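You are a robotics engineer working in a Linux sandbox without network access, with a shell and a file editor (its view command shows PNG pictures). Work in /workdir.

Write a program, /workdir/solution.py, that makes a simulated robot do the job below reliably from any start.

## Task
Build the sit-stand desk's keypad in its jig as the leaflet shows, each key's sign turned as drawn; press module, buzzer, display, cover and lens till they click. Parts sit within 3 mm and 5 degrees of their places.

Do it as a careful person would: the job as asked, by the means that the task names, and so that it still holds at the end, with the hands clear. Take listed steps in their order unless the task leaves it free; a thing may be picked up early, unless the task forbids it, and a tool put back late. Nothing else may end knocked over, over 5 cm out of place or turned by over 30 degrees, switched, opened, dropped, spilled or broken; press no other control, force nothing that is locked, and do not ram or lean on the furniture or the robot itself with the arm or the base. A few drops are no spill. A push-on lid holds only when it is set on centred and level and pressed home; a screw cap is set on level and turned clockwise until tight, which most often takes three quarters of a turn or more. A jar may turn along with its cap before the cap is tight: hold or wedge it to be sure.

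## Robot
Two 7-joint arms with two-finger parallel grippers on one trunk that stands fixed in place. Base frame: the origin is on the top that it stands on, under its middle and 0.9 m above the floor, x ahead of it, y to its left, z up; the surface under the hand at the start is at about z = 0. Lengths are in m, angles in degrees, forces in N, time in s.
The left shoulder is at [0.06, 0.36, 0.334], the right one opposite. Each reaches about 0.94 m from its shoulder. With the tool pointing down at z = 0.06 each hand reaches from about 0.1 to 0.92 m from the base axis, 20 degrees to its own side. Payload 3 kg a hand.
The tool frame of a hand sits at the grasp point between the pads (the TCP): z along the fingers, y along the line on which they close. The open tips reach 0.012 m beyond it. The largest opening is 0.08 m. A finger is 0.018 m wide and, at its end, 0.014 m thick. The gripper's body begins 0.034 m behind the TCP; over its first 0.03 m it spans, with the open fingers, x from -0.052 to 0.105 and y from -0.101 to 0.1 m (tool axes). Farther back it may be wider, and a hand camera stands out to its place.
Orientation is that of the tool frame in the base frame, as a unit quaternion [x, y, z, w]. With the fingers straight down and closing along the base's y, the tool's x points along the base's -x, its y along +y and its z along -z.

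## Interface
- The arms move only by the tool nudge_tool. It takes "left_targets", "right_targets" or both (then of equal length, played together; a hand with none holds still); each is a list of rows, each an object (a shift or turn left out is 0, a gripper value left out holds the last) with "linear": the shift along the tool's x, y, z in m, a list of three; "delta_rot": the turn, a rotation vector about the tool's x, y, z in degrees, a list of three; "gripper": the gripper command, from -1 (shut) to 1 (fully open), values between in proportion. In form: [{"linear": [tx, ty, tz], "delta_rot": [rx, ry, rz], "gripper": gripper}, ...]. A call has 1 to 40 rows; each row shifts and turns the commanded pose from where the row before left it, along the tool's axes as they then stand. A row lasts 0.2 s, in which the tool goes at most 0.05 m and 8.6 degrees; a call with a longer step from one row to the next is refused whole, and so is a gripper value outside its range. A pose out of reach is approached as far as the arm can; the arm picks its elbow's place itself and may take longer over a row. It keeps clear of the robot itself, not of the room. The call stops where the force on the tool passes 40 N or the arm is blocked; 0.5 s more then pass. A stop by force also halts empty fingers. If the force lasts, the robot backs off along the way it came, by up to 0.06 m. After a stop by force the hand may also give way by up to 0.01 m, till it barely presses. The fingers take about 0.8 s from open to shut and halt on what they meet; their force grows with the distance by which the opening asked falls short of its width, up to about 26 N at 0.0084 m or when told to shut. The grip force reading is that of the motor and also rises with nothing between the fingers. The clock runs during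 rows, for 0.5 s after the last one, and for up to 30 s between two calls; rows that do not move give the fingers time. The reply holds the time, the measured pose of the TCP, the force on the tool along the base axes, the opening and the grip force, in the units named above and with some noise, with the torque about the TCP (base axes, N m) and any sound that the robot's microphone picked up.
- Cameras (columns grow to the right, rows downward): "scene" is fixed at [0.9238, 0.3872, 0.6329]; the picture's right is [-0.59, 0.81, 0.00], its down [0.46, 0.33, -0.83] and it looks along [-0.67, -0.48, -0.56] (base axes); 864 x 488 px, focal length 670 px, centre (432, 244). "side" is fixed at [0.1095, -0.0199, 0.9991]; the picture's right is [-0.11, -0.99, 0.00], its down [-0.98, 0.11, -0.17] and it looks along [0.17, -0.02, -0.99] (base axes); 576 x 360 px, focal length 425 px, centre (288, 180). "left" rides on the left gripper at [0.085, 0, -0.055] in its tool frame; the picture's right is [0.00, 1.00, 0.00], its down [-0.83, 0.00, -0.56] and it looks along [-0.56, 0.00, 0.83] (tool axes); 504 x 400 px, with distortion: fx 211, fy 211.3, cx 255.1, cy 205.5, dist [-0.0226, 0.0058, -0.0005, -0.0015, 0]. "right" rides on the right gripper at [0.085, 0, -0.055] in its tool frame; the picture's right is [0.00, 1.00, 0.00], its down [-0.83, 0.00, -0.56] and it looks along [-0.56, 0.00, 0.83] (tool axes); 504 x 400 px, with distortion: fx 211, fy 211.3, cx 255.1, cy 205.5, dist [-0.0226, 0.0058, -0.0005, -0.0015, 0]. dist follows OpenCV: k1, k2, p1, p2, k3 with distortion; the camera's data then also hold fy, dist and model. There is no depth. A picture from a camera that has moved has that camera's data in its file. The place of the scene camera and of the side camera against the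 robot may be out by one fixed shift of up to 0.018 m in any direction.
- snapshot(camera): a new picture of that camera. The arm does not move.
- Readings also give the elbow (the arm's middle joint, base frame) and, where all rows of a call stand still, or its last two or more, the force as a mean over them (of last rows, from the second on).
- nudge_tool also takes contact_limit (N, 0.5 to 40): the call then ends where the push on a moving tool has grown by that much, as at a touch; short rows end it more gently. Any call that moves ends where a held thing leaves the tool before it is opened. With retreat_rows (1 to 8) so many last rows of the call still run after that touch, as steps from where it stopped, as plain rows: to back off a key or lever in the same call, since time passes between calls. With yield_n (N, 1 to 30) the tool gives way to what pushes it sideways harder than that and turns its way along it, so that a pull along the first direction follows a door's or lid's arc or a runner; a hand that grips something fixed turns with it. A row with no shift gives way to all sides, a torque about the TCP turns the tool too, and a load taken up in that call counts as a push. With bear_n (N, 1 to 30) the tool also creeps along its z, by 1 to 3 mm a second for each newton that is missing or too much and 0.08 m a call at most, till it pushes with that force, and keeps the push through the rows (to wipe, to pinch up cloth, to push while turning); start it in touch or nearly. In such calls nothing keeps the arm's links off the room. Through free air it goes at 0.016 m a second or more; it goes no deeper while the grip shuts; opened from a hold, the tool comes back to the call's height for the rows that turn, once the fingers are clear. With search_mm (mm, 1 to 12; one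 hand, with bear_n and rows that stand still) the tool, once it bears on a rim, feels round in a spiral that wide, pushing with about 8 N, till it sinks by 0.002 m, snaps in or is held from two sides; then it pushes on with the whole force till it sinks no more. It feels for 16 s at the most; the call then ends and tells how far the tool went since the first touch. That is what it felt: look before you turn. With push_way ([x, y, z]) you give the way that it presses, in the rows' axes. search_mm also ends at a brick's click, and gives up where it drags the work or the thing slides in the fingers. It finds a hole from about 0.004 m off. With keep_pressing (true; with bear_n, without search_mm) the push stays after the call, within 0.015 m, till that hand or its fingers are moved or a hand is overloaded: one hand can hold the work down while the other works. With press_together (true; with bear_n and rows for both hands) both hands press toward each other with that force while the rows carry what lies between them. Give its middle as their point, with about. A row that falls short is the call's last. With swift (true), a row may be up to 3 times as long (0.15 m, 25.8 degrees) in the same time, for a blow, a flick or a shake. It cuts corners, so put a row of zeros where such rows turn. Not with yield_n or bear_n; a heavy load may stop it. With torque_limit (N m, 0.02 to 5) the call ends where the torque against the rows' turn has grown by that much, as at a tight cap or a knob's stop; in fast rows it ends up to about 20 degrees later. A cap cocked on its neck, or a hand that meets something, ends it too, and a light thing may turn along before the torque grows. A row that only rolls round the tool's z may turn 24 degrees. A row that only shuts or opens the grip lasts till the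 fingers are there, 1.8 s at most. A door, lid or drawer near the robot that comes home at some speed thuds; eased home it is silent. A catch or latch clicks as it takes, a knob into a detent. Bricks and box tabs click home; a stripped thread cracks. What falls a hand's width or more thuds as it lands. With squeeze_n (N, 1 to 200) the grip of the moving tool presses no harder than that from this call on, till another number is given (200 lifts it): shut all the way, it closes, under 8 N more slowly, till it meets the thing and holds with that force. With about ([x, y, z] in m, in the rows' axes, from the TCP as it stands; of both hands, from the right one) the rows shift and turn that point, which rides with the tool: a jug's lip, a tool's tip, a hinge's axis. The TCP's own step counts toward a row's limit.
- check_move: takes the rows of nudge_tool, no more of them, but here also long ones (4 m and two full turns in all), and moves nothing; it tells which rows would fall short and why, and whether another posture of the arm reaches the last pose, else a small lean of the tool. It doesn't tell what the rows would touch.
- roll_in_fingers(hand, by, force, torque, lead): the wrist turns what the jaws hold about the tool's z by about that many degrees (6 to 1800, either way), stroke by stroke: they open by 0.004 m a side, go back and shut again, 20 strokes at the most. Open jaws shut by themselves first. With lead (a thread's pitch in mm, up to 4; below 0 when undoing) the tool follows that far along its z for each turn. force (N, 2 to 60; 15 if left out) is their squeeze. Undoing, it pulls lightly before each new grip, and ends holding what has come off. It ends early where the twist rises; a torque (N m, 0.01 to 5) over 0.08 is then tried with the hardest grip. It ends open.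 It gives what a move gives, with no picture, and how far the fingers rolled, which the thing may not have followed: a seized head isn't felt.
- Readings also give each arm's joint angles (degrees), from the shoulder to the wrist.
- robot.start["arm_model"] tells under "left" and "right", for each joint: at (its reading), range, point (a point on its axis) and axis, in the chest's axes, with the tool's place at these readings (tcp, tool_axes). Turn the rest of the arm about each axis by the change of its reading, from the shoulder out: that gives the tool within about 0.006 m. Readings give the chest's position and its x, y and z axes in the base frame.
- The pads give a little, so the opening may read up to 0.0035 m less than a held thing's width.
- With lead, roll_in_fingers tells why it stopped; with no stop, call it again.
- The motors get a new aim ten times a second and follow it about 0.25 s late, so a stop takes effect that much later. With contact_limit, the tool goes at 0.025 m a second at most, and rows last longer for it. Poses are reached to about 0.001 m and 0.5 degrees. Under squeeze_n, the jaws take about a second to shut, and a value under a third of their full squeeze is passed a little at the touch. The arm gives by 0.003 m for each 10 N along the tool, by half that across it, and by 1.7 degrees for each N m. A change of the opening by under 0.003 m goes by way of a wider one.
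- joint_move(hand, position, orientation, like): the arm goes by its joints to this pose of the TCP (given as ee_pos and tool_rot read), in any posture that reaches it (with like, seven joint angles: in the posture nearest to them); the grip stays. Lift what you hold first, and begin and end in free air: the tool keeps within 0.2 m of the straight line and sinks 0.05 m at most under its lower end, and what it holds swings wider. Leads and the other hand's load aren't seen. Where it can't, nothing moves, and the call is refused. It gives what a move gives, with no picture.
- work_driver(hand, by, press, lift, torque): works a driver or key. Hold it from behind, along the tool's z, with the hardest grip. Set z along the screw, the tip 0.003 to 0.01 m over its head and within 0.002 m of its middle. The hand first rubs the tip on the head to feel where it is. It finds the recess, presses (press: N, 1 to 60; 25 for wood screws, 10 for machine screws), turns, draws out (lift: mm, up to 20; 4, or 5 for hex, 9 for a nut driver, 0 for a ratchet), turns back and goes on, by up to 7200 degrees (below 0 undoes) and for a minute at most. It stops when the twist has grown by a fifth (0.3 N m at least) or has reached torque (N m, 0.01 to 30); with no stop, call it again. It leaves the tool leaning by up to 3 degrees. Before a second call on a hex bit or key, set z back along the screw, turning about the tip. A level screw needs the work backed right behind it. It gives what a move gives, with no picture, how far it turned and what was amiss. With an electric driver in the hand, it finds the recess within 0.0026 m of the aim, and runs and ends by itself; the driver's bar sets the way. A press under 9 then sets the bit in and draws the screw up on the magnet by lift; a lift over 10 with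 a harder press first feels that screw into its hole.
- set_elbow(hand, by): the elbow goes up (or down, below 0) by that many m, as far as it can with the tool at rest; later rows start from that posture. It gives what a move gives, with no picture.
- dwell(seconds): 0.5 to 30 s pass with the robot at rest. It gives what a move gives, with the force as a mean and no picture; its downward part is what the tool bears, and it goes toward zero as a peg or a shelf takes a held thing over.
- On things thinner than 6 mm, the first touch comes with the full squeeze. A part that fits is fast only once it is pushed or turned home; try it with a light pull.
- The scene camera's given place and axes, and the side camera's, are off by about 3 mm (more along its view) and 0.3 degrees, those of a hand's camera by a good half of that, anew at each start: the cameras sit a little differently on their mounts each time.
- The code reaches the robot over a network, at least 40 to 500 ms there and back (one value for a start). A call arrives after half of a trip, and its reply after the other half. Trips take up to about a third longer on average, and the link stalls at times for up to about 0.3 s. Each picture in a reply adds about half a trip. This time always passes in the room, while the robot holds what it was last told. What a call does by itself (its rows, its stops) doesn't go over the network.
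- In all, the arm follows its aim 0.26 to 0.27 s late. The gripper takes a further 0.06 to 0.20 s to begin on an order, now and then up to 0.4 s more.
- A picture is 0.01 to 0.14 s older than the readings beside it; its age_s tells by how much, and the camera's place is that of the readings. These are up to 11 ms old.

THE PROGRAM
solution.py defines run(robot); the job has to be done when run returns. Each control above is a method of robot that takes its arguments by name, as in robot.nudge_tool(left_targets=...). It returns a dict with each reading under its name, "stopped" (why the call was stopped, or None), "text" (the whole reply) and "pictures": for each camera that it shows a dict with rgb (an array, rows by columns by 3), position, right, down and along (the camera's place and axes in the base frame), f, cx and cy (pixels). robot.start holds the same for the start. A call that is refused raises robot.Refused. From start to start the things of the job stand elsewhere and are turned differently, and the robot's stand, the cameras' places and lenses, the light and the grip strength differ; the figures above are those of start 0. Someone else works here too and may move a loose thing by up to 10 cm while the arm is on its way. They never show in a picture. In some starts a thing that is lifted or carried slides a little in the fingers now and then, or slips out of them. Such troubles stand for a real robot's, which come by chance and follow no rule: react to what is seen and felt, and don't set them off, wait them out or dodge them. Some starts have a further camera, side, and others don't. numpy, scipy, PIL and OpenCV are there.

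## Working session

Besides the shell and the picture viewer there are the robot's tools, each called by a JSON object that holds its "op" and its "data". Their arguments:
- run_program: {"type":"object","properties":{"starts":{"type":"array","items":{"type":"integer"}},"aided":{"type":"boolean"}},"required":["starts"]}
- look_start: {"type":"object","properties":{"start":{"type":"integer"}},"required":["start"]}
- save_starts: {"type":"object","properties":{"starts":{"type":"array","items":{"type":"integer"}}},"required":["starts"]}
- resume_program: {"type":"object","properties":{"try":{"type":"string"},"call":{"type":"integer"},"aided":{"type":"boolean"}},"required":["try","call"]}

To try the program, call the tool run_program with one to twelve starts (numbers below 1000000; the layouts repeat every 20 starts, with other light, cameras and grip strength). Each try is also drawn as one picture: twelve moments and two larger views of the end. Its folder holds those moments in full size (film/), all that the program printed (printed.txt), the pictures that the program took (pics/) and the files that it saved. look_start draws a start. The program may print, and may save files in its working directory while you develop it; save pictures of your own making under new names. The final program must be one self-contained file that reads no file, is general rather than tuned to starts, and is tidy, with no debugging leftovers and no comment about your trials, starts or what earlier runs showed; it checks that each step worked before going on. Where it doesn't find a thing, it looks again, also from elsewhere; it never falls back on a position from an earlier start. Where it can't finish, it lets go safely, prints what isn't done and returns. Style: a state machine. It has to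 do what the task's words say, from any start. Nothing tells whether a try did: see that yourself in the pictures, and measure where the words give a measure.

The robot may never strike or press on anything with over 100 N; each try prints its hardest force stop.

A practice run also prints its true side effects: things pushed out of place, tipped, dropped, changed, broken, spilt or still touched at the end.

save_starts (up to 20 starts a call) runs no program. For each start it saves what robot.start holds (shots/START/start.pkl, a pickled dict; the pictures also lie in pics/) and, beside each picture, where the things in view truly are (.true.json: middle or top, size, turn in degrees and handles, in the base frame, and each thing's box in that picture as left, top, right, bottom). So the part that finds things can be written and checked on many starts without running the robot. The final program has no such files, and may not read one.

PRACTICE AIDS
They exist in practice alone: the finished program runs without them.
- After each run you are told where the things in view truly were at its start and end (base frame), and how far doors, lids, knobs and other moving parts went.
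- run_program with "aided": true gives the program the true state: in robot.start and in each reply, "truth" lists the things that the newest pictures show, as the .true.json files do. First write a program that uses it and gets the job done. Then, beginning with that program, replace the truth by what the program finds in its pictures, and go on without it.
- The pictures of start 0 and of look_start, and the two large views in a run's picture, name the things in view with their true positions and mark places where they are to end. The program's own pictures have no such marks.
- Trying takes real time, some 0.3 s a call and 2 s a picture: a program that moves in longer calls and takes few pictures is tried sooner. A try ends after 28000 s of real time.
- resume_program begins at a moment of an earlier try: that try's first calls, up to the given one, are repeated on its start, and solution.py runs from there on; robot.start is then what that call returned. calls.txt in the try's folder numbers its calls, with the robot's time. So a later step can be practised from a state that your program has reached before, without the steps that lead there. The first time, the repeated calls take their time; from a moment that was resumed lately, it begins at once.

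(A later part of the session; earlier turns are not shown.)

```bash
cd /workdir; ls; wc -l src/*.py; cat dev/mk.sh dev/build.sh; cat src/h_job.py
```

```text
__pycache__
dev
pics
runs
shots
solution.py
src
src_017
src_018
src_020
src_023
src_024
src_028
start0
v
   134 src/a_geometry.py
   244 src/b_shapes.py
   217 src/c_vision.py
   197 src/d_search.py
   247 src/e_bench.py
   206 src/f_arm.py
   319 src/g_plan.py
   556 src/h_job.py
  2120 total
#!/bin/bash
cd /workdir; dev/build.sh src/[a-z]_*.py dev/trace.py dev/recorder.py
#!/bin/bash
# usage: build.sh [files after the library...]
cd /workdir; cat "$@" > solution.py; python3 -m py_compile solution.py && wc -l solution.py


# ---------------------------------------------------------------- the job

# Where each hand's camera looks straight down from, for the left arm; the right one is its mirror image.
SURVEY_SPOTS = [(0.36, 0.38), (0.26, 0.28), (0.23, 0.19), (0.23, 0.08), (0.23, -0.03),
                (0.41, -0.03), (0.41, 0.08), (0.41, 0.19), (0.41, 0.30)]
SCAN_SHIFTS = (-0.025, 0.025, 0.05, 0.0)        # of these spots, each time that they are gone over again
OVERHEAD = 34       # the pitch at which the camera looks straight down
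SAME_POSE, LIKE_POSE = (2 * MM, 3), (4 * MM, 20)        # in distance and degrees
COVERS = {FRAME: (DOME,), COVER: (ARROW, SIT, STAND)}


class State(Enum):
    CLEAR_VIEW = auto()
    FIND_LEAFLET = auto()
    SURVEY = auto()
    NEXT_STEP = auto()
    REVIEW = auto()
    SEARCH = auto()
    CHOOSE_GRASP = auto()
    RECONSIDER = auto()
    INSPECT = auto()
    PICK = auto()
    CARRY = auto()
    INSERT = auto()
    LAY_DOWN = auto()
    CHECK = auto()
    PRESS = auto()
    RECOVER = auto()
    LEAVE = auto()
    END = auto()


# How often a state may come up within one step before the job gives up.
LIMITS = {State.SURVEY: 3, State.SEARCH: 24, State.RECONSIDER: 4, State.INSPECT: 30, State.INSERT: 12,
          State.LAY_DOWN: 12, State.CHECK: 16, State.RECOVER: 12}


class Job:
    """The state machine. Each state is a method of the same name that returns the next state."""

    def __init__(self, robot):
        self.sounds = []                    # of catches, since the step began
        self.arms = [Arm(robot, side, self.sounds) for side in ('right', 'left')]
        self.bench = Bench()
        self.planner = Planner(self.bench, self.arms)
        self.step = self.plan = None
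        self.held = self.grip = None        # the thing in the hand, and its pose in the tool frame
        self.inspected = None               # the thing that was last measured from close by
        self.placed = None                  # the thing that lies at the step's place and is yet to be checked
        self.astray = None                  # where a thing was last, if it has just gone missing
        self.barred = []                    # arms and tool poses that went wrong or are out of reach
        self.unmovable = []                 # things for which there was no other spot
        self.sag = 0.0                      # how far the held thing seems to have slid toward the fingertips
        self.scans = self.misses = self.presses = 0
        self.visits = Counter()

    def run(self):
        state = State.CLEAR_VIEW
        while state is not State.END:
            self.visits[state] += 1
            if self.visits[state] > LIMITS.get(state, np.inf):
                state = State.LEAVE
            try:
                state = getattr(self, state.name.lower())()
            except Trouble as trouble:
                print(f'{self.step.kind.name if self.step else "Preparing"}: {trouble}')
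                state = State.RECOVER

    @property
    def latched(self):
        """Whether the step's part has clicked home, and has not popped out of its catch since."""
        return bool(self.sounds) and self.sounds[-1] != 'pop'

    # -------- moving and looking

    def use(self, arm):
        """Puts the other arm out of the way."""
        if arm is not self.arm:
            self.park()
            self.arm = arm

    def park(self):
        if not self.arm.resting:
            self.loosen()
            self.travel(self.arm.rest)

    def go(self, *goals, **options):
        if not self.arm.move(*goals, **options):
            raise Trouble(self.arm.stopped or 'the hand did not arrive')

    def reach(self, goal):
        """Takes the hand to a goal by the first free route that the arm can follow. Tells whether it got there."""
        arm = self.arm
        for failed in range(3):
            routes = self.planner.routes(arm, goal, arm.width, self.held, self.grip)
            route = next((route for route in itertools.islice(routes, failed, 6) if arm.can_reach(*route)), None)
            if route is None:
                break
            if arm.move(*route):
                return True
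            if arm.stopped:
                raise Trouble(arm.stopped)
        return False

    def travel(self, goal):
        if not self.reach(goal):
            self.unwind()
            if not self.reach(goal):
                raise Trouble('no free way for the hand')

    def unwind(self):
        """Works the hand up and out into the open as far as the arm lets it, and there takes up an easy posture."""
        arm, points = self.arm, hand_points(self.arm.width, self.held, self.grip)
        middle = tool_pose((0.38, 0.15 * arm.sign, 0.3), 0)
        onward = [lambda pose: shifted(pose, 0.05 * Z), arm.roomy, inward,
                  lambda pose: make_pose(middle[:3, 3], pose[:3, :3])]
        for further in onward * 2:
            goal = further(arm.aim)
            if (gap_between(arm.aim, middle)[0] > 0.05 and gap_between(arm.aim, goal)[0] > 5 * MM
                    and self.planner.is_free_way(arm, arm.aim, [goal, goal], points, MM)):
                arm.move(goal)
        if arm.pose[2, 3] > 0.15:
            arm.move_by_joints(middle)

    def loosen(self):
        if self.arm.wound_up:
            self.unwind()

    def can_work_at(self, tool):
        arm, above = self.arm, backed_off(tool, HOVER)
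        return any(arm.can_reach(by_way(arm.aim), by_way(above), above, tool) for by_way in (arm.roomy, inward))

    def is_barred(self, plan):
        return (plan.seat is None and plan.thing in self.unmovable
                or any(arm is plan.arm and np.less(gap_between(pose, tool), near).all()
                       for arm, pose, near in self.barred for tool in plan.tools))

    def is_in_reach(self, plan):
        self.use(plan.arm)
        for tool in [plan.grasp] if self.inspected is plan.thing else plan.tools:
            if not self.can_work_at(tool):
                self.barred.append((plan.arm, tool, SAME_POSE))
                return False
        return True

    def look_from(self, poses):
        """A picture from the first of the poses that the hand can take; the list is empty if there is none."""
        for pose in poses:
            if (self.arm.strain(pose, self.arm.width) < 3
                    and self.planner.fits(pose, self.arm.width, self.bench.obstacles(), margin=5 * MM)
                    and self.can_work_at(pose) and self.reach(pose)):
                return [self.arm.look()]
        return []

    def look_at(self, point, pitch):
        yaw = self.arm.wrist(self.arm.aim)[0]
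        return self.look_from(looking_at(point, yaw + more, pitch, 0.14) for more in (0, 90, -90))

    def second_look(self, point, tool):
        """A picture of a point from another side than the camera has with the tool at a pose."""
        yaw, lean, _ = self.arm.wrist(tool)
        pitch = lean @ turn(Z, yaw) @ Y
        pitches = [other for other in (25, 10, 0, 40, -10) if abs(other - pitch) > 18]
        poses = [looking_at(point, yaw + more, other, distance)
                 for more in (0, 30, -30) for other in pitches for distance in (0.14, 0.17)]
        return self.look_from(poses + [backed_off(tool, 2.5 * HOVER)])

    def scan(self, shift=0.0):
        """Pictures of the whole work place, taken by both hands."""
        views = []
        for arm in sorted(self.arms, key=lambda arm: arm.resting):
            self.use(arm)
            if arm.width < 0.07:
                arm.set_width(FULL_OPENING)
            own = []
            for x, y in SURVEY_SPOTS:
                own += self.look_from(looking_at((x + more, (y + shift) * arm.sign, 0), -90 * arm.sign, OVERHEAD, 0.21)
                                      for more in (0, 0.03, 0.06, -0.03))
            if own:
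                arm.mount.balance(own)
            views += own
        if not views:
            raise Trouble('the hands cannot look over the work place')
        return views

    def look_around(self, point):
        if self.arm.width < 0.05:
            self.arm.set_width(FULL_OPENING)
        yaws = self.arm.wrist(self.arm.aim)[0], -90 * self.arm.sign
        return [view for shift in (0.05 * Y, -0.05 * Y)
                for view in self.look_from(looking_at(point + shift + more * X, yaw, OVERHEAD, 0.17)
                                           for more in (0, -0.05, 0.05) for yaw in yaws)]

    def calibrate(self):
        """Measures the jig and how the working hand's camera sits, from several sides."""
        arm, bench, views = self.arm, self.bench, []
        for yaw, pitch, distance in ((90, 30, 0.16), (90, 0, 0.13), (180, 0, 0.13), (0, -10, 0.15), (0, 30, 0.16)):
            views += self.look_from([looking_at(bench.jig[:3, 3], -yaw * arm.sign, pitch, distance)])
        fit = fit_shape(JIG.shape, bench.jig, views, (5, 5, 0.1, 0.1, 0.1, 2), (8, 6, 4, 3, 2, 1.5), mount=arm.mount)
        if len(views) < 2 or fit.score < 0.6:
            raise Trouble('the jig cannot be measured')
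        return fit.pose

    # -------- states: getting to know the work place

    def clear_view(self):
        for arm in self.arms:
            self.arm = arm
            x, y, z = arm.pose[:3, 3]
            self.go(tool_pose((x, y, max(z, 0.35)), 0), tool_pose((min(x, 0.38), y, 0.35), 0), arm.rest)
            if arm.opening < 0.075:
                arm.set_width(FULL_OPENING)
        return State.FIND_LEAFLET

    def find_leaflet(self):
        for arm, pitch in itertools.product(self.arms, (-10, -20)):
            self.use(arm)
            views = [view for y in (0.12, -0.08)
                     for view in self.look_from([tool_pose((0.34, y * arm.sign, 0.22), 0, pitch)])]
            self.bench.leaflet = len(views) == 2 and locate_leaflet(*views) or None
            if self.bench.leaflet:
                return State.SURVEY
        print('The leaflet is not to be seen.')
        return State.LEAVE

    def survey(self):
        bench = self.bench
        views = self.scan(0.03 * (self.visits[State.SURVEY] - 1))
        bench.mat = locate_mat(views)
        bench.jig = bench.mat and bench.find_jig(views)
        if bench.jig is None:
            return State.SURVEY
        jigs = []
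        for arm in sorted(self.arms, key=lambda arm: arm.resting):
            self.use(arm)
            jigs.append(self.calibrate())
        bench.jig = flat_pose([*np.mean(jigs, axis=0)[:2, 3], JIG_TOP], np.mean([yaw_of(jig) for jig in jigs]))
        for view in views:
            view.remount()
        bench.mat = locate_mat(views)
        bench.search(views, bench.missing())
        return State.NEXT_STEP

    def next_step(self):
        self.step = next((step for step in STEPS if step not in self.bench.built), None)
        self.visits.clear()
        self.sounds.clear()
        self.barred, self.unmovable, self.scans, self.presses = [], [], 0, 0
        if self.step is None:
            return State.LEAVE
        self.loosen()
        return State.REVIEW if self.step.kind in COVERS else State.CHOOSE_GRASP

    def review(self):
        """Looks over the parts that only lie in their places, before the next one covers them."""
        bench, arm = self.bench, self.arm
        steps = [step for step in bench.built if step.kind in COVERS[self.step.kind]]
        middle = np.mean([bench.place_of(step)[:3, 3] for step in steps], axis=0)
        if arm.width < 0.05:
            arm.set_width(0.06)
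        views = self.look_at(middle, OVERHEAD) + self.look_at(middle, 5)
        for step in steps if views else ():
            thing = bench.measure_placed(step, views)
            if thing.score < 0.3 or np.greater(bench.offset(step, thing), (2.5 * MM, 2.5 * MM, 8)).any():
                print(f'{step.kind.name}: it is no longer in its place')
                del bench.built[step]
                bench.loose += [thing] * (thing.score > FOUND)
        return State.CHOOSE_GRASP if all(step in bench.built for step in steps) else State.NEXT_STEP

    def search(self):
        """Looks for the missing parts: around where one went astray, or else everywhere."""
        bench, point = self.bench, self.astray
        self.astray = self.inspected = None
        if point is None and self.scans == len(SCAN_SHIFTS):
            print(f'The {self.step.kind.name} is not to be found.')
            return State.LEAVE
        self.loosen()
        if point is None:
            self.scans += 1
            views = self.scan(SCAN_SHIFTS[self.scans - 1])
        else:
            views = self.look_around(point)
        if views:
            bench.drop_vanished(views)
            if point is None and self.scans % 2 == 0:
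                bench.mistaken.clear()
            for on_things in (False, True):
                bench.search(views, bench.missing(), on_things)
        return State.CHOOSE_GRASP

    # -------- states: taking a part

    def choose_grasp(self):
        bench, step = self.bench, self.step
        things = [thing for thing in bench.loose if thing.kind is step.kind]
        if not things or self.astray is not None:
            return State.SEARCH
        for thing in things:
            if self.presses == 0 and bench.is_on_place(step, thing) and self.look_at(thing.centre, 10):
                self.placed = thing
                return State.CHECK
        for plans in self.planner.plans(step, things):
            for plan in itertools.islice(itertools.filterfalse(self.is_barred, plans), 20):
                if self.is_in_reach(plan):
                    self.plan = plan
                    distance, angle = gap_between(self.arm.pose, backed_off(plan.grasp, HOVER))
                    ready = self.inspected is plan.thing and distance < 0.012 and angle < 12
                    return State.PICK if ready else State.INSPECT
        self.astray = things[0].centre
        return State.RECONSIDER

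    def reconsider(self):
        """With no way to take a part, starts afresh: from an easy posture, and with a new look at it."""
        print(f'{self.step.kind.name}: there is no way to take it')
        self.unwind()
        self.bench.loose = [thing for thing in self.bench.loose if thing.kind is not self.step.kind]
        self.barred, self.scans = [], 0
        return State.SEARCH

    def inspect(self):
        plan, arm, bench = self.plan, self.arm, self.bench
        thing, hover = plan.thing, backed_off(plan.grasp, HOVER)
        self.inspected = None
        if abs(arm.width - plan.opening) > 4 * MM:
            arm.set_width(plan.opening)
        views = self.second_look(thing.centre, plan.grasp)
        if not self.reach(hover):
            self.barred.append((arm, plan.grasp, SAME_POSE))
            return State.CHOOSE_GRASP
        views.append(arm.look())
        known = [thing, *bench.loose]
        bench.measure(thing, views)
        bench.drop_vanished(views[-1:])
        self.astray = next((other.centre for other in known if other not in bench.loose), None)
        if thing in bench.loose:
            self.inspected, self.scans = thing, 0
        return State.CHOOSE_GRASP

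    def pick(self):
        plan, arm = self.plan, self.arm
        thing, self.inspected = plan.thing, None
        if abs(arm.width - plan.opening) > 3 * MM:
            arm.set_width(plan.opening)
        self.go(backed_off(plan.grasp, HOVER))
        self.barred.append((arm, plan.grasp, LIKE_POSE))
        if not arm.feel(plan.grasp[:3, 2] * (HOVER - 8 * MM), limit=4, step=4 * MM):
            raise Trouble('the fingers met something on the way down')
        arm.settle(backed_off(plan.grasp, 8 * MM), gains=(0.7, 0.4))
        if arm.feel(plan.grasp[:3, 2] * 8 * MM, limit=4):
            for _ in range(4):
                if gap_between(arm.pose, plan.grasp)[0] > 0.9 * MM:
                    arm.settle(plan.grasp, gains=(0.5,))
        elif gap_between(arm.pose, plan.grasp)[0] > 2.5 * MM:
            raise Trouble('the fingers met something on the way down')
        bite = apply(thing.pose, thing.kind.shape.skin)[:, 2].max() - apply(plan.grasp, TIP * Z)[2]
        if bite < 2 * MM and thing.kind is BOARD:
            arm.feel((bite - 2.6 * MM) * Z, limit=2, step=MM)
        arm.grip()
        grip = inverse(arm.pose) @ thing.pose if plan.bar else grip_of(thing, arm.pose)
        width = plan.bar or width_in(thing.kind, grip)
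        if not -4 * MM < arm.opening - width < (2 if plan.seat is not None else 6) * MM:
            arm.set_width(plan.opening)
            raise Trouble('the fingers did not close on it')
        self.held, self.grip, arm.width = thing, grip, max(width, arm.opening)
        self.bench.loose.remove(thing)
        self.misses = self.presses = 0
        if not arm.feel(12 * MM * Z, limit=8, step=4 * MM):
            raise Trouble(arm.stopped or 'it does not come up')
        self.barred.pop()
        return State.LAY_DOWN if plan.seat is None else State.CARRY

    def reach_free_spot(self):
        layings = self.planner.layings(self.arm, self.held, self.grip, self.arm.width)
        return any(self.can_work_at(tool) and self.reach(shifted(tool, 12 * MM * Z))
                   for tool in itertools.islice(layings, 12))

    def lay_down(self):
        arm, held, bench = self.arm, self.held, self.bench
        if not self.reach_free_spot():
            self.unwind()
            if not self.reach_free_spot():
                print(f'{held.kind.name}: there is no free spot for it, so it goes back')
                self.unmovable.append(held)
                self.travel(shifted(held.pose @ inverse(self.grip), 12 * MM * Z))
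        lowest = apply(arm.pose, hand_points(arm.width, held, self.grip))[:, 2].min()
        if arm.feel(-7 * MM * Z):
            arm.feel(-Z * (lowest - 4 * MM), step=MM)
        self.release(10 * MM)
        if tilt_of(held.pose) > 8:
            bench.loose.remove(held)
            self.astray = held.centre
        return State.CHOOSE_GRASP

    def release(self, spare):
        """Lets the held thing go, which makes it a loose thing again, and backs off as far as the arm can."""
        arm = self.arm
        self.held.pose = arm.pose @ self.grip
        self.bench.loose.append(self.held)
        self.held = None
        arm.set_width(arm.width + spare)
        arm.move(backed_off(arm.aim, HOVER), step=0.02)

    # -------- states: putting a part in

    def tool_goal(self):
        return self.bench.place_of(self.step) @ inverse(self.step.pose) @ self.plan.seat @ inverse(self.grip)

    def carry(self):
        arm, step = self.arm, self.step
        hover = shifted(self.tool_goal(), Z * (step.entry + 18) * MM)
        if gap_between(arm.pose, hover)[0] < 0.03:
            self.go(hover)
        else:
            self.travel(hover)
        view = arm.look()
        fit = self.measure_held(view)
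        expected, centre = view.tool @ self.grip, step.kind.shape.centre
        distance, angle = gap_between(expected, fit.pose)
        if step.kind.small:
            rays = unit(np.array([apply(expected, centre), apply(fit.pose, centre)]) - view.eye)
            distance = np.linalg.norm(rays[1] - rays[0]) * np.linalg.norm(expected[:3, 3] - view.eye)
        if abs(arm.opening - arm.width) > 4 * MM or fit.score < 0.25:
            raise Trouble('it is not in the fingers as it was')
        if distance > 1.7 * MM or angle > (10 if step.kind.small else 1):
            print(f'{step.kind.name}: it has slid in the fingers')
            self.grip = inverse(view.tool) @ fit.pose
            self.misses += 1
            can_go_on = (not step.kind.small and self.misses < 4 and angle < 15
                         and self.planner.has_room(step, self.tool_goal(), arm.width))
            return State.CARRY if can_go_on else State.LAY_DOWN
        self.sag = max(0.0, (apply(fit.pose, centre) - apply(expected, centre)) @ view.tool[:3, 2])
        self.bench.line_up(step.guide, [view], step.kind.shape.blocks_at(view.tool @ self.grip, 1 * MM))
        return State.INSERT

    def measure_held(self, view):
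        """The held part as it sits in the fingers, between which it can only slide and pivot."""
        shape, axes, expected = self.held.kind.shape, view.tool[:3, :3], view.tool @ self.grip
        starts = [slide(shape, shape.turned(expected, turn(self.grip[1, :3], pitch)), [view], 6 * MM,
                        axes=(0.3 * axes[:, 0], axes[:, 2])).pose for pitch in (0, -3, 3, -7, 7, -14, 14)]
        plain, *others = [fit_shape(shape, start, [view], (0.5, 0.2, 1.0, 0.1, 3, 0.1), (3, 2, 1.5), axes=axes)
                          for start in [expected, *starts]]
        return max([plain] + [fit for fit in others if fit.score > plain.score + 0.1], key=lambda fit: fit.score)

    def insert(self):
        arm, step = self.arm, self.step
        goal = self.tool_goal()
        rest = max(min(self.sag, 2 * MM), self.bench.place_of(step)[2, 3] + step.floor * MM - apply(goal, TIP * Z)[2])

        def is_above(height):
            return not self.latched and arm.pose[2, 3] - goal[2, 3] - rest > height

        def lower():
            arm.feel(Z * (goal[2, 3] - 3 * MM - arm.pose[2, 3]))

        above = shifted(goal, Z * (step.entry + 2) * MM)
        self.go(above, step=0.01)
        arm.settle(above)
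        lower()
        for radius in (0.8 * MM, 1.4 * MM):
            if is_above(0.9 * MM):
                arm.wiggle(goal[:3, 3], radius)
                lower()
        if is_above(1.4 * MM) and step.kind is not DOME:
            arm.bear(8, search_mm=3)
        if is_above(1.4 * MM):
            print(f'{step.kind.name}: it does not go in')
            self.go(shifted(arm.aim, Z * (step.entry + 4) * MM), step=0.004)
            self.misses += 1
            if self.misses < 2:
                return State.CARRY
            self.astray = self.bench.place_of(step)[:3, 3]
            return State.LAY_DOWN
        self.placed = self.held
        self.release(6 * MM)
        return State.CHECK

    def check(self):
        arm, step, bench = self.arm, self.step, self.bench
        place = bench.place_of(step)
        thing = bench.measure_placed(step, [arm.look()] + self.second_look(place[:3, 3], arm.aim))
        bench.loose.remove(self.placed)
        on_place = thing.score > 0.4 and bench.is_on_place(step, thing)
        home = on_place and np.less(bench.offset(step, thing), (2 * MM, 1.5 * MM, 4.5)).all()
        elsewhere = thing.score > 0.6 and np.greater(bench.offset(step, thing), (3.5 * MM, 4 * MM, 8)).any()
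        if self.latched and not elsewhere if step.clicks else home:
            bench.record(step, thing.pose if home else bench.place_of(step))
            return State.NEXT_STEP
        if on_place or thing.score > FOUND:
            bench.loose.append(thing)
            self.placed = thing
        else:
            self.astray = place[:3, 3]
        if on_place and self.presses < 3:
            return State.PRESS
        raise Trouble('it is not home')

    def press(self):
        """Pushes a part home with the fingertips, no harder than it takes, since more can spring a catch again."""
        arm, step = self.arm, self.step
        size, place = step.kind.shape.size, self.bench.place_of(step)
        self.presses += 1
        arm.set_width(max(0.0, size[1] - 0.026) if size[1] > 0.03 else 0.0)
        yaw = min((yaw_of(place), yaw_of(place) + 180), key=lambda yaw: arm.effort(tool_pose(place[:3, 3], yaw)))
        for share in (0,) if step.kind.small else (0, -0.42, 0.42):
            top = tool_pose(apply(place, (share * size[0], 0, size[2] + TIP)), yaw)
            self.travel(shifted(top, 10 * MM * Z))
            heard = len(self.sounds)
            arm.feel(-14 * MM * Z)
            for force in (6, 10, 15, 22) if step.clicks else (6,):
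                if len(self.sounds) == heard:
                    arm.bear(force)
            self.go(backed_off(arm.aim, HOVER), step=0.02)
            if self.latched:
                break
        arm.set_width(size[1] + 0.02)
        return State.CHECK

    # -------- states: when it goes wrong, and the end

    def recover(self):
        arm = self.arm
        if self.bench.jig is None or self.step is None:
            arm.move(backed_off(arm.aim, 0.02))
            return State.SURVEY if self.bench.leaflet else State.CLEAR_VIEW
        if self.held:
            arm.send([{}] * 3, arm.aim)
            if arm.opening > arm.width - 4 * MM:
                return State.LAY_DOWN
            self.held, self.astray = None, arm.pose[:3, 3] * [1, 1, 0]
            arm.set_width(arm.width + 6 * MM)
        arm.move(backed_off(arm.aim, max(0.0, CARRY_HEIGHT + TIP - arm.pose[2, 3])), step=0.01)
        self.inspected = None
        return State.CHOOSE_GRASP

    def leave(self):
        arm = self.arm
        if self.held:
            arm.feel(-Z * arm.pose[2, 3])
            arm.set_width(arm.width + 8 * MM)
            self.held = None
            arm.move(backed_off(arm.aim, HOVER), step=0.02)
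        try:
            self.park()
        except Trouble:
            arm.move(shifted(arm.aim, 0.1 * Z))
        left = [step.kind.name for step in STEPS if step not in self.bench.built]
        print('Not done: ' + ', '.join(left) if left else 'The keypad is built.')
        return State.END


def run(robot):
    cv2.setNumThreads(1)
    Job(robot).run()
```

```bash
cd /workdir; cat src/g_plan.py
```

```text
# ---------------------------------------------------------------- planning grasps and routes

HOVER = 35 * MM                 # how far from a grasp the hand stops to look
CARRY_HEIGHT = 46 * MM          # of the lowest point of hand and load
LEAST_HEIGHT = 34 * MM          # the same, where the arm has no room to rise
PITCHES = np.arange(-26, 51, 2)
LEANS = (0, -26, -18, -10, 10, 20, 30, 38, 44, 49)
DEPTHS = (6, 8.5, 10, 11.2, 12.2, 13)       # mm from a thing's middle back to the TCP
SLIPS = (0, -15, 15, -30, 30, -45, 45)      # mm by which the pads may sit off a long thing's middle
WIDEST = 0.066
PAD = 9 * MM                    # half the width of a finger


@dataclass(eq=False)
class Plan:
    arm: Arm
    thing: Thing
    grasp: np.ndarray
    cost: float
    risk: float = 0                     # the share of the cost that comes of a poor hold or a strained arm
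    spares: tuple = (14, 7)             # mm by which the fingers may open wider than the thing
    opening: float = 0                  # of the fingers as they come down
    seat: np.ndarray = None             # the thing's pose on the keypad; None if it is only to be laid down better
    seating: np.ndarray = None          # the tool's pose as it puts the thing in
    bar: float = 0                      # the width of a bar by which the thing is taken

    @property
    def tools(self):
        return [self.grasp] if self.seat is None else [self.seating, self.grasp]


def upright_grasp(kind, yaw, slip=0):
    """The tool's pose in the frame of a part that it holds from above, some mm off its middle."""
    return tool_pose((0, 0, kind.tips * MM + TIP), yaw) @ make_pose(slip * MM * X)


def grip_of(thing, tool):
    """The thing's pose in the tool frame once the pads have squared it."""
    grip = inverse(tool) @ thing.pose
    axes = grip[:3, :3].T
    if thing.kind.body.round and abs(axes[2, 1]) < 0.7:
        axis = Y - axes[2] * axes[2, 1]
    else:
        axis = max([*axes, *-axes], key=lambda axis: axis[1])
    rotation, centre = turn(swing(axis, Y)), apply(grip, thing.kind.shape.centre)
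    return make_pose(centre * [1, 0, 1] - rotation @ centre, rotation) @ grip


def width_in(kind, grip):
    """How wide a thing is between the pads."""
    points = apply(grip, kind.shape.skin)
    between = (np.abs(points[:, 0]) < PAD) & (points[:, 2] < TIP)
    return 2 * np.abs(points[between, 1]).max(initial=0)


def bite_in(kind, grip):
    """How far inside their rims both pads touch a thing."""
    x, y, z = apply(grip, kind.sides).T
    inside = np.minimum(PAD - np.abs(x), TIP - z)
    return min(inside[y > y.max() - 0.1 * MM].max(), inside[y < y.min() + 0.1 * MM].max())


def best_pitch(grip):
    """The pitch at which the hand lays a held thing down most nearly upright, and the tilt that remains."""
    ups = np.sin(np.radians(PITCHES)) * grip[0, 2] - np.cos(np.radians(PITCHES)) * grip[2, 2]
    tilts = np.degrees(np.arccos(np.clip(ups, -1, 1)))
    best = (tilts + 0.2 * np.abs(PITCHES)).argmin()
    return PITCHES[best], tilts[best]


def inward(pose):
    """The pose moved to the open middle of the work place."""
    return make_pose((0.37, np.clip(pose[1, 3], -0.2, 0.2), pose[2, 3]), pose[:3, :3])


def closing_lines(thing):
    """The directions along which the fingers can close on a thing, each with a cost."""
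    axes = thing.pose[:3, :3].T
    if not thing.kind.body.round:
        exact = [axis for axis, size in zip(axes, thing.kind.shape.size) if size < WIDEST]
    elif abs(axes[2, 2]) > 0.8:
        exact = [turn(axes[2], angle) @ axes[0] for angle in range(0, 180, 15)]
    else:
        exact = [unit(np.cross(Z, axes[2])), axes[2]]
    lines = []
    for line in exact:
        level = unit(line * [1, 1, 0])
        if abs(line[2]) < 0.55:
            lines += [(line, 0.0)] + [(level, 1.0)] * int(abs(line[2]) > 0.1)
            if not thing.kind.body.round or abs(axes[2, 2]) <= 0.8:
                lines += [(turn(Z, skew) @ level, 4.0) for skew in (-18, 18)]
    return lines


def holds_on(thing):
    """Plain tool poses in which the pads close on a thing, each with a cost."""
    kind = thing.kind
    point = apply(thing.pose, kind.body.pose[:3, 3])
    floor = apply(thing.pose, kind.shape.skin)[:, 2].min() - RISER * (kind in RISERS)
    for (line, cost), sign, pitch in itertools.product(closing_lines(thing), (1, -1), LEANS if kind.small else (0,)):
        across = sign * line
        along = turn(across, pitch) @ unit(across * across[2] - Z)
        front = np.cross(across, along)
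        middle = make_pose(point + 0.8 * PAD * front * front[2], np.c_[front, across, along])
        for slip, depth in itertools.product((0,) if kind.small else SLIPS, DEPTHS):
            grasp = middle @ make_pose(np.array([slip, 0, -depth]) * MM)
            if grasp[2, 3] + TIP * along[2] - PAD * abs(front[2]) > floor - 2 * MM:
                yield grasp, cost + abs(pitch) / 60 + depth / 50 + abs(slip) / 30


def rate_hold(kind, grip):
    """The cost of the tilt with which a held thing comes down, and the risk of too small a bite."""
    laying, tilt = best_pitch(grip)
    bite = bite_in(kind, grip) / MM
    return max(0, tilt - 15) / 5 + abs(laying) / 60, max(0, 3.5 - bite) + 8 * max(0, 1.7 - bite)


class Planner:
    """Finds grasps, places and routes that touch nothing."""

    def __init__(self, bench, arms):
        self.bench, self.arms = bench, arms

    def fits(self, tool, opening, obstacles, held=None, grip=None, margin=0.4 * MM):
        return is_clear(apply(tool, hand_points(opening, held, grip)), obstacles, margin)

    def opening_for(self, plan, obstacles):
        """How far to open the fingers for a plan's grasp; None if there is no room for it."""
        thing, grasp = plan.thing, plan.grasp
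        width = plan.bar or width_in(thing.kind, inverse(grasp) @ thing.pose)
        own = [] if plan.bar else thing.blocks()
        for opening in width + np.array(plan.spares) * MM:
            if (opening <= FULL_OPENING and self.fits(grasp, opening, obstacles + own)
                    and self.fits(backed_off(grasp, HOVER), opening, obstacles)):
                closed = plan.bar or width_in(thing.kind, grip_of(thing, grasp))
                if all(self.fits(grasp, less, obstacles) for less in np.linspace(closed, width, 3)):
                    return opening
        return None

    def detour(self, arm, grasp):
        """The cost of getting to a grasp from where the arm is."""
        distance, angle = gap_between(arm.pose, backed_off(grasp, HOVER))
        if distance < 0.012 and angle < 12:
            return -1.5 + angle / 20
        return 0.5 * distance + angle / 500 + 0.4 * arm.resting

    def has_room(self, step, tool, width):
        """Whether the hand can let a part go at its place."""
        lifted = shifted(tool, Z * MM * max(0, step.floor + 1 - step.kind.tips))
        return 0 < width < WIDEST and self.fits(lifted, width + 6 * MM, self.bench.obstacles())

    def seatings(self, step):
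        """The tool poses in which the hand has room to put a part in, by their yaw and slip on the part."""
        kind, place = step.kind, self.bench.place_of(step)
        if any(thing.overlaps(Thing(kind, place)) for thing in self.bench.loose):
            return {}
        grasps = {(yaw, slip): upright_grasp(kind, yaw, slip)
                  for yaw in range(0, 360, 90 if kind.period else 30) for slip in ((0, -3, 3) if kind.small else SLIPS)}
        return {key: place @ grasp for key, grasp in grasps.items()
                if self.has_room(step, place @ grasp, width_in(kind, inverse(grasp)))}

    def plans(self, step, things):
        """Series of plans that bring a step on, from the plainest to the riskiest."""
        seatings = self.seatings(step)
        direct = self.direct_plans(step, things, seatings)
        yield self.with_room(direct)
        if not seatings:
            place = Thing(step.kind, self.bench.place_of(step))
            things = [thing for thing in self.bench.loose if thing.distance_to(place) < 0.03]
        plain, tight = cache(self.shifting_plans), cache(self.tight_plans)

        def within(risk, make_plans, things, *more):
            return [plan for thing in things for plan in make_plans(thing, *more) if plan.risk < risk]

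        for risk in (4, 12):
            if step.kind.small or not seatings or risk > 4:
                yield self.with_room(within(risk, plain, things))
                yield self.with_room(within(risk, tight, things))
            others = self.in_the_way(direct + within(risk, plain, things) + within(risk, tight, things, True))
            yield self.with_room(within(risk, plain, others))
            yield self.with_room(within(risk, tight, others))

    def with_room(self, plans):
        """Those of the plans for whose grasp there is room, the best first."""
        obstacles = cache(self.bench.obstacles)
        for plan in sorted(plans, key=lambda plan: plan.cost):
            plan.opening = self.opening_for(plan, obstacles(plan.thing))
            if plan.opening:
                yield plan

    def in_the_way(self, plans):
        """The fewest and smallest loose things that have to go before there is room for one of the plans."""
        fixed = self.bench.fixtures()
        hopeful = (plan for plan in sorted(plans, key=lambda plan: plan.cost) if self.opening_for(plan, fixed))
        crowds = [[other for other in self.bench.loose
                   if other is not plan.thing and not self.opening_for(plan, other.blocks(MM))]
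                  for plan in itertools.islice(hopeful, 30)]
        return min(filter(None, crowds), key=lambda crowd: sum(other.kind.shape.size[0] for other in crowd), default=[])

    def direct_plans(self, step, things, seatings):
        """Plans in which the hand takes a part and puts it straight in.

        Where room is short, the hand grips a little higher or off the middle, or sets down aside of a long part.
        """
        kind, plans = step.kind, []
        offsets = [np.array([0, aside, -lift]) for aside in ((0,) if kind.small else (0, -7, 7, -11, 11))
                   for lift in (0, 0.8, 1.6)]
        for arm in self.arms:
            efforts = {key: arm.effort(tool) + 0.5 * (key[0] % 180 != 0) for key, tool in seatings.items()}
            easiest = sorted((key for key in efforts if efforts[key] < 10), key=efforts.get)
            for thing, yaw, slip in itertools.product([thing for thing in things if tilt_of(thing.pose) < 35],
                                                      range(0, 360, 90 if kind.period else 15),
                                                      {slip for _, slip in easiest}):
                grasp = thing.pose @ upright_grasp(kind, yaw, slip)
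                strain = arm.strain(grasp, kind.shape.size[1] + 10 * MM)
                cost = strain + self.detour(arm, grasp) + abs(slip) / (2.5 if kind.small else 15)
                keys = [key for key in easiest if key[1] == slip and (key[0] - yaw) % (kind.period or 1) == 0]
                plans += [Plan(arm, thing, grasp @ make_pose(offset * MM), cost + efforts[key] + np.abs(offset) @ [0, 0.2, 1],
                               seat=step.pose @ flat_pose(NEITHER, key[0] - yaw), seating=seatings[key])
                          for key in keys[:4] if strain < 4 for offset in offsets]
        return plans

    def bar_plans(self, thing):
        """Plans in which the fingers reach into two key holes, to shift a long part by the bar between them."""
        if thing.kind not in BARS or tilt_of(thing.pose) > 15:
            return []
        at, width = BARS[thing.kind]
        grasps = [thing.pose @ make_pose(at * X) @ upright_grasp(thing.kind, yaw) for yaw in (90, 270)]
        return [Plan(arm, thing, grasp, arm.effort(grasp) + self.detour(arm, grasp), arm.effort(grasp),
                     spares=(11,), bar=width) for arm in self.arms for grasp in grasps]

    def shifting_plans(self, thing):
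        """Plans in which the hand takes a thing any way it can, to lay it down free and more upright."""
        plans = self.bar_plans(thing)
        for grasp, cost in holds_on(thing):
            tilt, risk = rate_hold(thing.kind, grip_of(thing, grasp))
            for arm in self.arms:
                strain = arm.strain(grasp, thing.kind.shape.size[1] + 14 * MM)
                plans.append(Plan(arm, thing, grasp, cost + tilt + risk + strain + self.detour(arm, grasp), risk + strain))
        return plans

    def tight_plans(self, thing, alone=False):
        """Shifting plans for a small thing in a tight spot, or for that spot without the other loose things.

        From each side, the grasp with the most room is sought. The pads may hold the thing by their rim, and the
        hand may be set aside of it, so that one finger sweeps it to the middle as the fingers close.
        """
        kind, centre = thing.kind, thing.centre
        obstacles = [block for block in (self.bench.fixtures() if alone else self.bench.obstacles(but=thing))
                     if block.distance(centre[None])[0] < 0.18]

        def plans_at(values):
            yaw, pitch, slip, aside, depth, spare = values
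            grasp = tool_pose(centre, yaw, pitch) @ make_pose(np.array([slip, aside, -depth]) * MM)
            grip, loose = grip_of(thing, grasp), inverse(grasp) @ thing.pose
            opening, closed = width_in(kind, loose) + spare * MM, width_in(kind, grip)
            points = np.r_[hand_points(opening), finger_skin(round(closed / MM))]
            room = min(clearance(apply(grasp, points), obstacles, 1.5 * MM), FULL_OPENING + 1.5 * MM - opening) / MM
            cost, risk = rate_hold(kind, grip)
            risk += (1.5 - room + 20 * max(0, 0.6 - room) + max(0, 8 - spare) / 3 + abs(aside) / 30
                     + (gap_between(grip, loose)[1] / 15) ** 2 + max(self.arms[0].crowding(grasp, width) for width in (opening, closed)))
            efforts = [min(arm.effort(grasp), 30) for arm in self.arms]
            return [Plan(arm, thing, grasp, cost / 3 + risk + effort, risk + effort, (spare,))
                    for arm, effort in zip(self.arms, efforts)]

        plans = []
        for yaw in range(0, 360, 60) if kind.small else ():
            ranges = [(yaw, yaw + 60), (-32, 58), (-14, 10), (-33, 33), (4, 15), (3, 10)]
            best = differential_evolution(lambda values: min(plan.cost for plan in plans_at(values)), ranges,
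                                          maxiter=40, popsize=7, tol=0, seed=0, polish=False)
            plans += plans_at(best.x)
        for plan in plans:
            plan.cost += self.detour(plan.arm, plan.grasp)
        return plans

    def layings(self, arm, held, grip, opening):
        """Tool poses that lay a held thing down on a free spot of the mat, the best first."""
        bench, shape = self.bench, held.kind.shape
        spots = np.array([[x, y, MAT_TOP + 4 * MM] for x in np.arange(0.22, 0.47, 0.015)
                          for y in np.arange(-0.36, 0.37, 0.02)])
        room = np.min([block.distance(spots) for block in bench.solids() + bench.risers + [bench.leaflet]]
                      + [-bench.mat.distance(spots - Z) + 0.01], axis=0)
        worth = np.minimum(room, 0.06) - 0.1 * np.abs(spots[:, :2] - (0.36, 0.05 * arm.sign)).sum(1)
        spots = [spots[i] for i in np.argsort(-worth) if room[i] > shape.size[1] / 2 + 0.012]
        things = [block for block in bench.obstacles() if block is not TABLE and block is not bench.mat]
        points = hand_points(opening + 0.01, held, grip)
        for pitch in best_pitch(grip)[0] * np.array([1, 0.8, 0.5]):
            turned = [tool_pose(NEITHER, yaw, pitch) for yaw in range(0, 360, 30 if held.kind.small else 90)]
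            turned = [shifted(tool, -np.r_[apply(tool @ grip, shape.centre)[:2], apply(tool, points)[:, 2].min()])
                      for tool in turned]
            for spot in spots:
                tools = [shifted(tool, spot - 4 * MM * Z) for tool in turned]
                tools = [tool for tool in tools if arm.effort(tool) < 2.5
                         and bench.mat.distance(apply(tool @ grip, shape.skin) - Z).max() < -3 * MM
                         and is_clear(apply(tool, points), things, 3 * MM)]
                yield from sorted(tools, key=arm.effort)[:2]

    def is_free_way(self, arm, start, goals, points, margin=4 * MM):
        obstacles = self.bench.obstacles()
        return all(is_clear(apply(pose, points), obstacles, margin) for pose in arm.path(start, goals, 0.025, 12)[:-1])

    def routes(self, arm, goal, opening, held=None, grip=None):
        """Lists of poses by which the hand gets to a goal, the lowest and shortest first."""
        points = hand_points(opening, held, grip)

        def raised(pose, height):
            return shifted(pose, Z * max(0, height - apply(pose, points)[:, 2].min()))

        for height in CARRY_HEIGHT + np.array([0, 0.03, 0.09]) + 0.02 * (held is not None and not held.kind.small):
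            first, last = raised(arm.aim, height), raised(goal, height)
            ways = [[first, *by_way, last]
                    for by_way in ([], [inward(first)], [inward(last)], [inward(first), inward(last)])]
            if not all(np.array_equal(arm.roomy(pose), pose) for pose in (first, last)):
                ways.insert(0, [raised(arm.aim, LEAST_HEIGHT), arm.roomy(first), arm.roomy(last), raised(goal, LEAST_HEIGHT)])
            for way in ways:
                if self.is_free_way(arm, way[0], way[1:], points):
                    yield [*way, goal]
```

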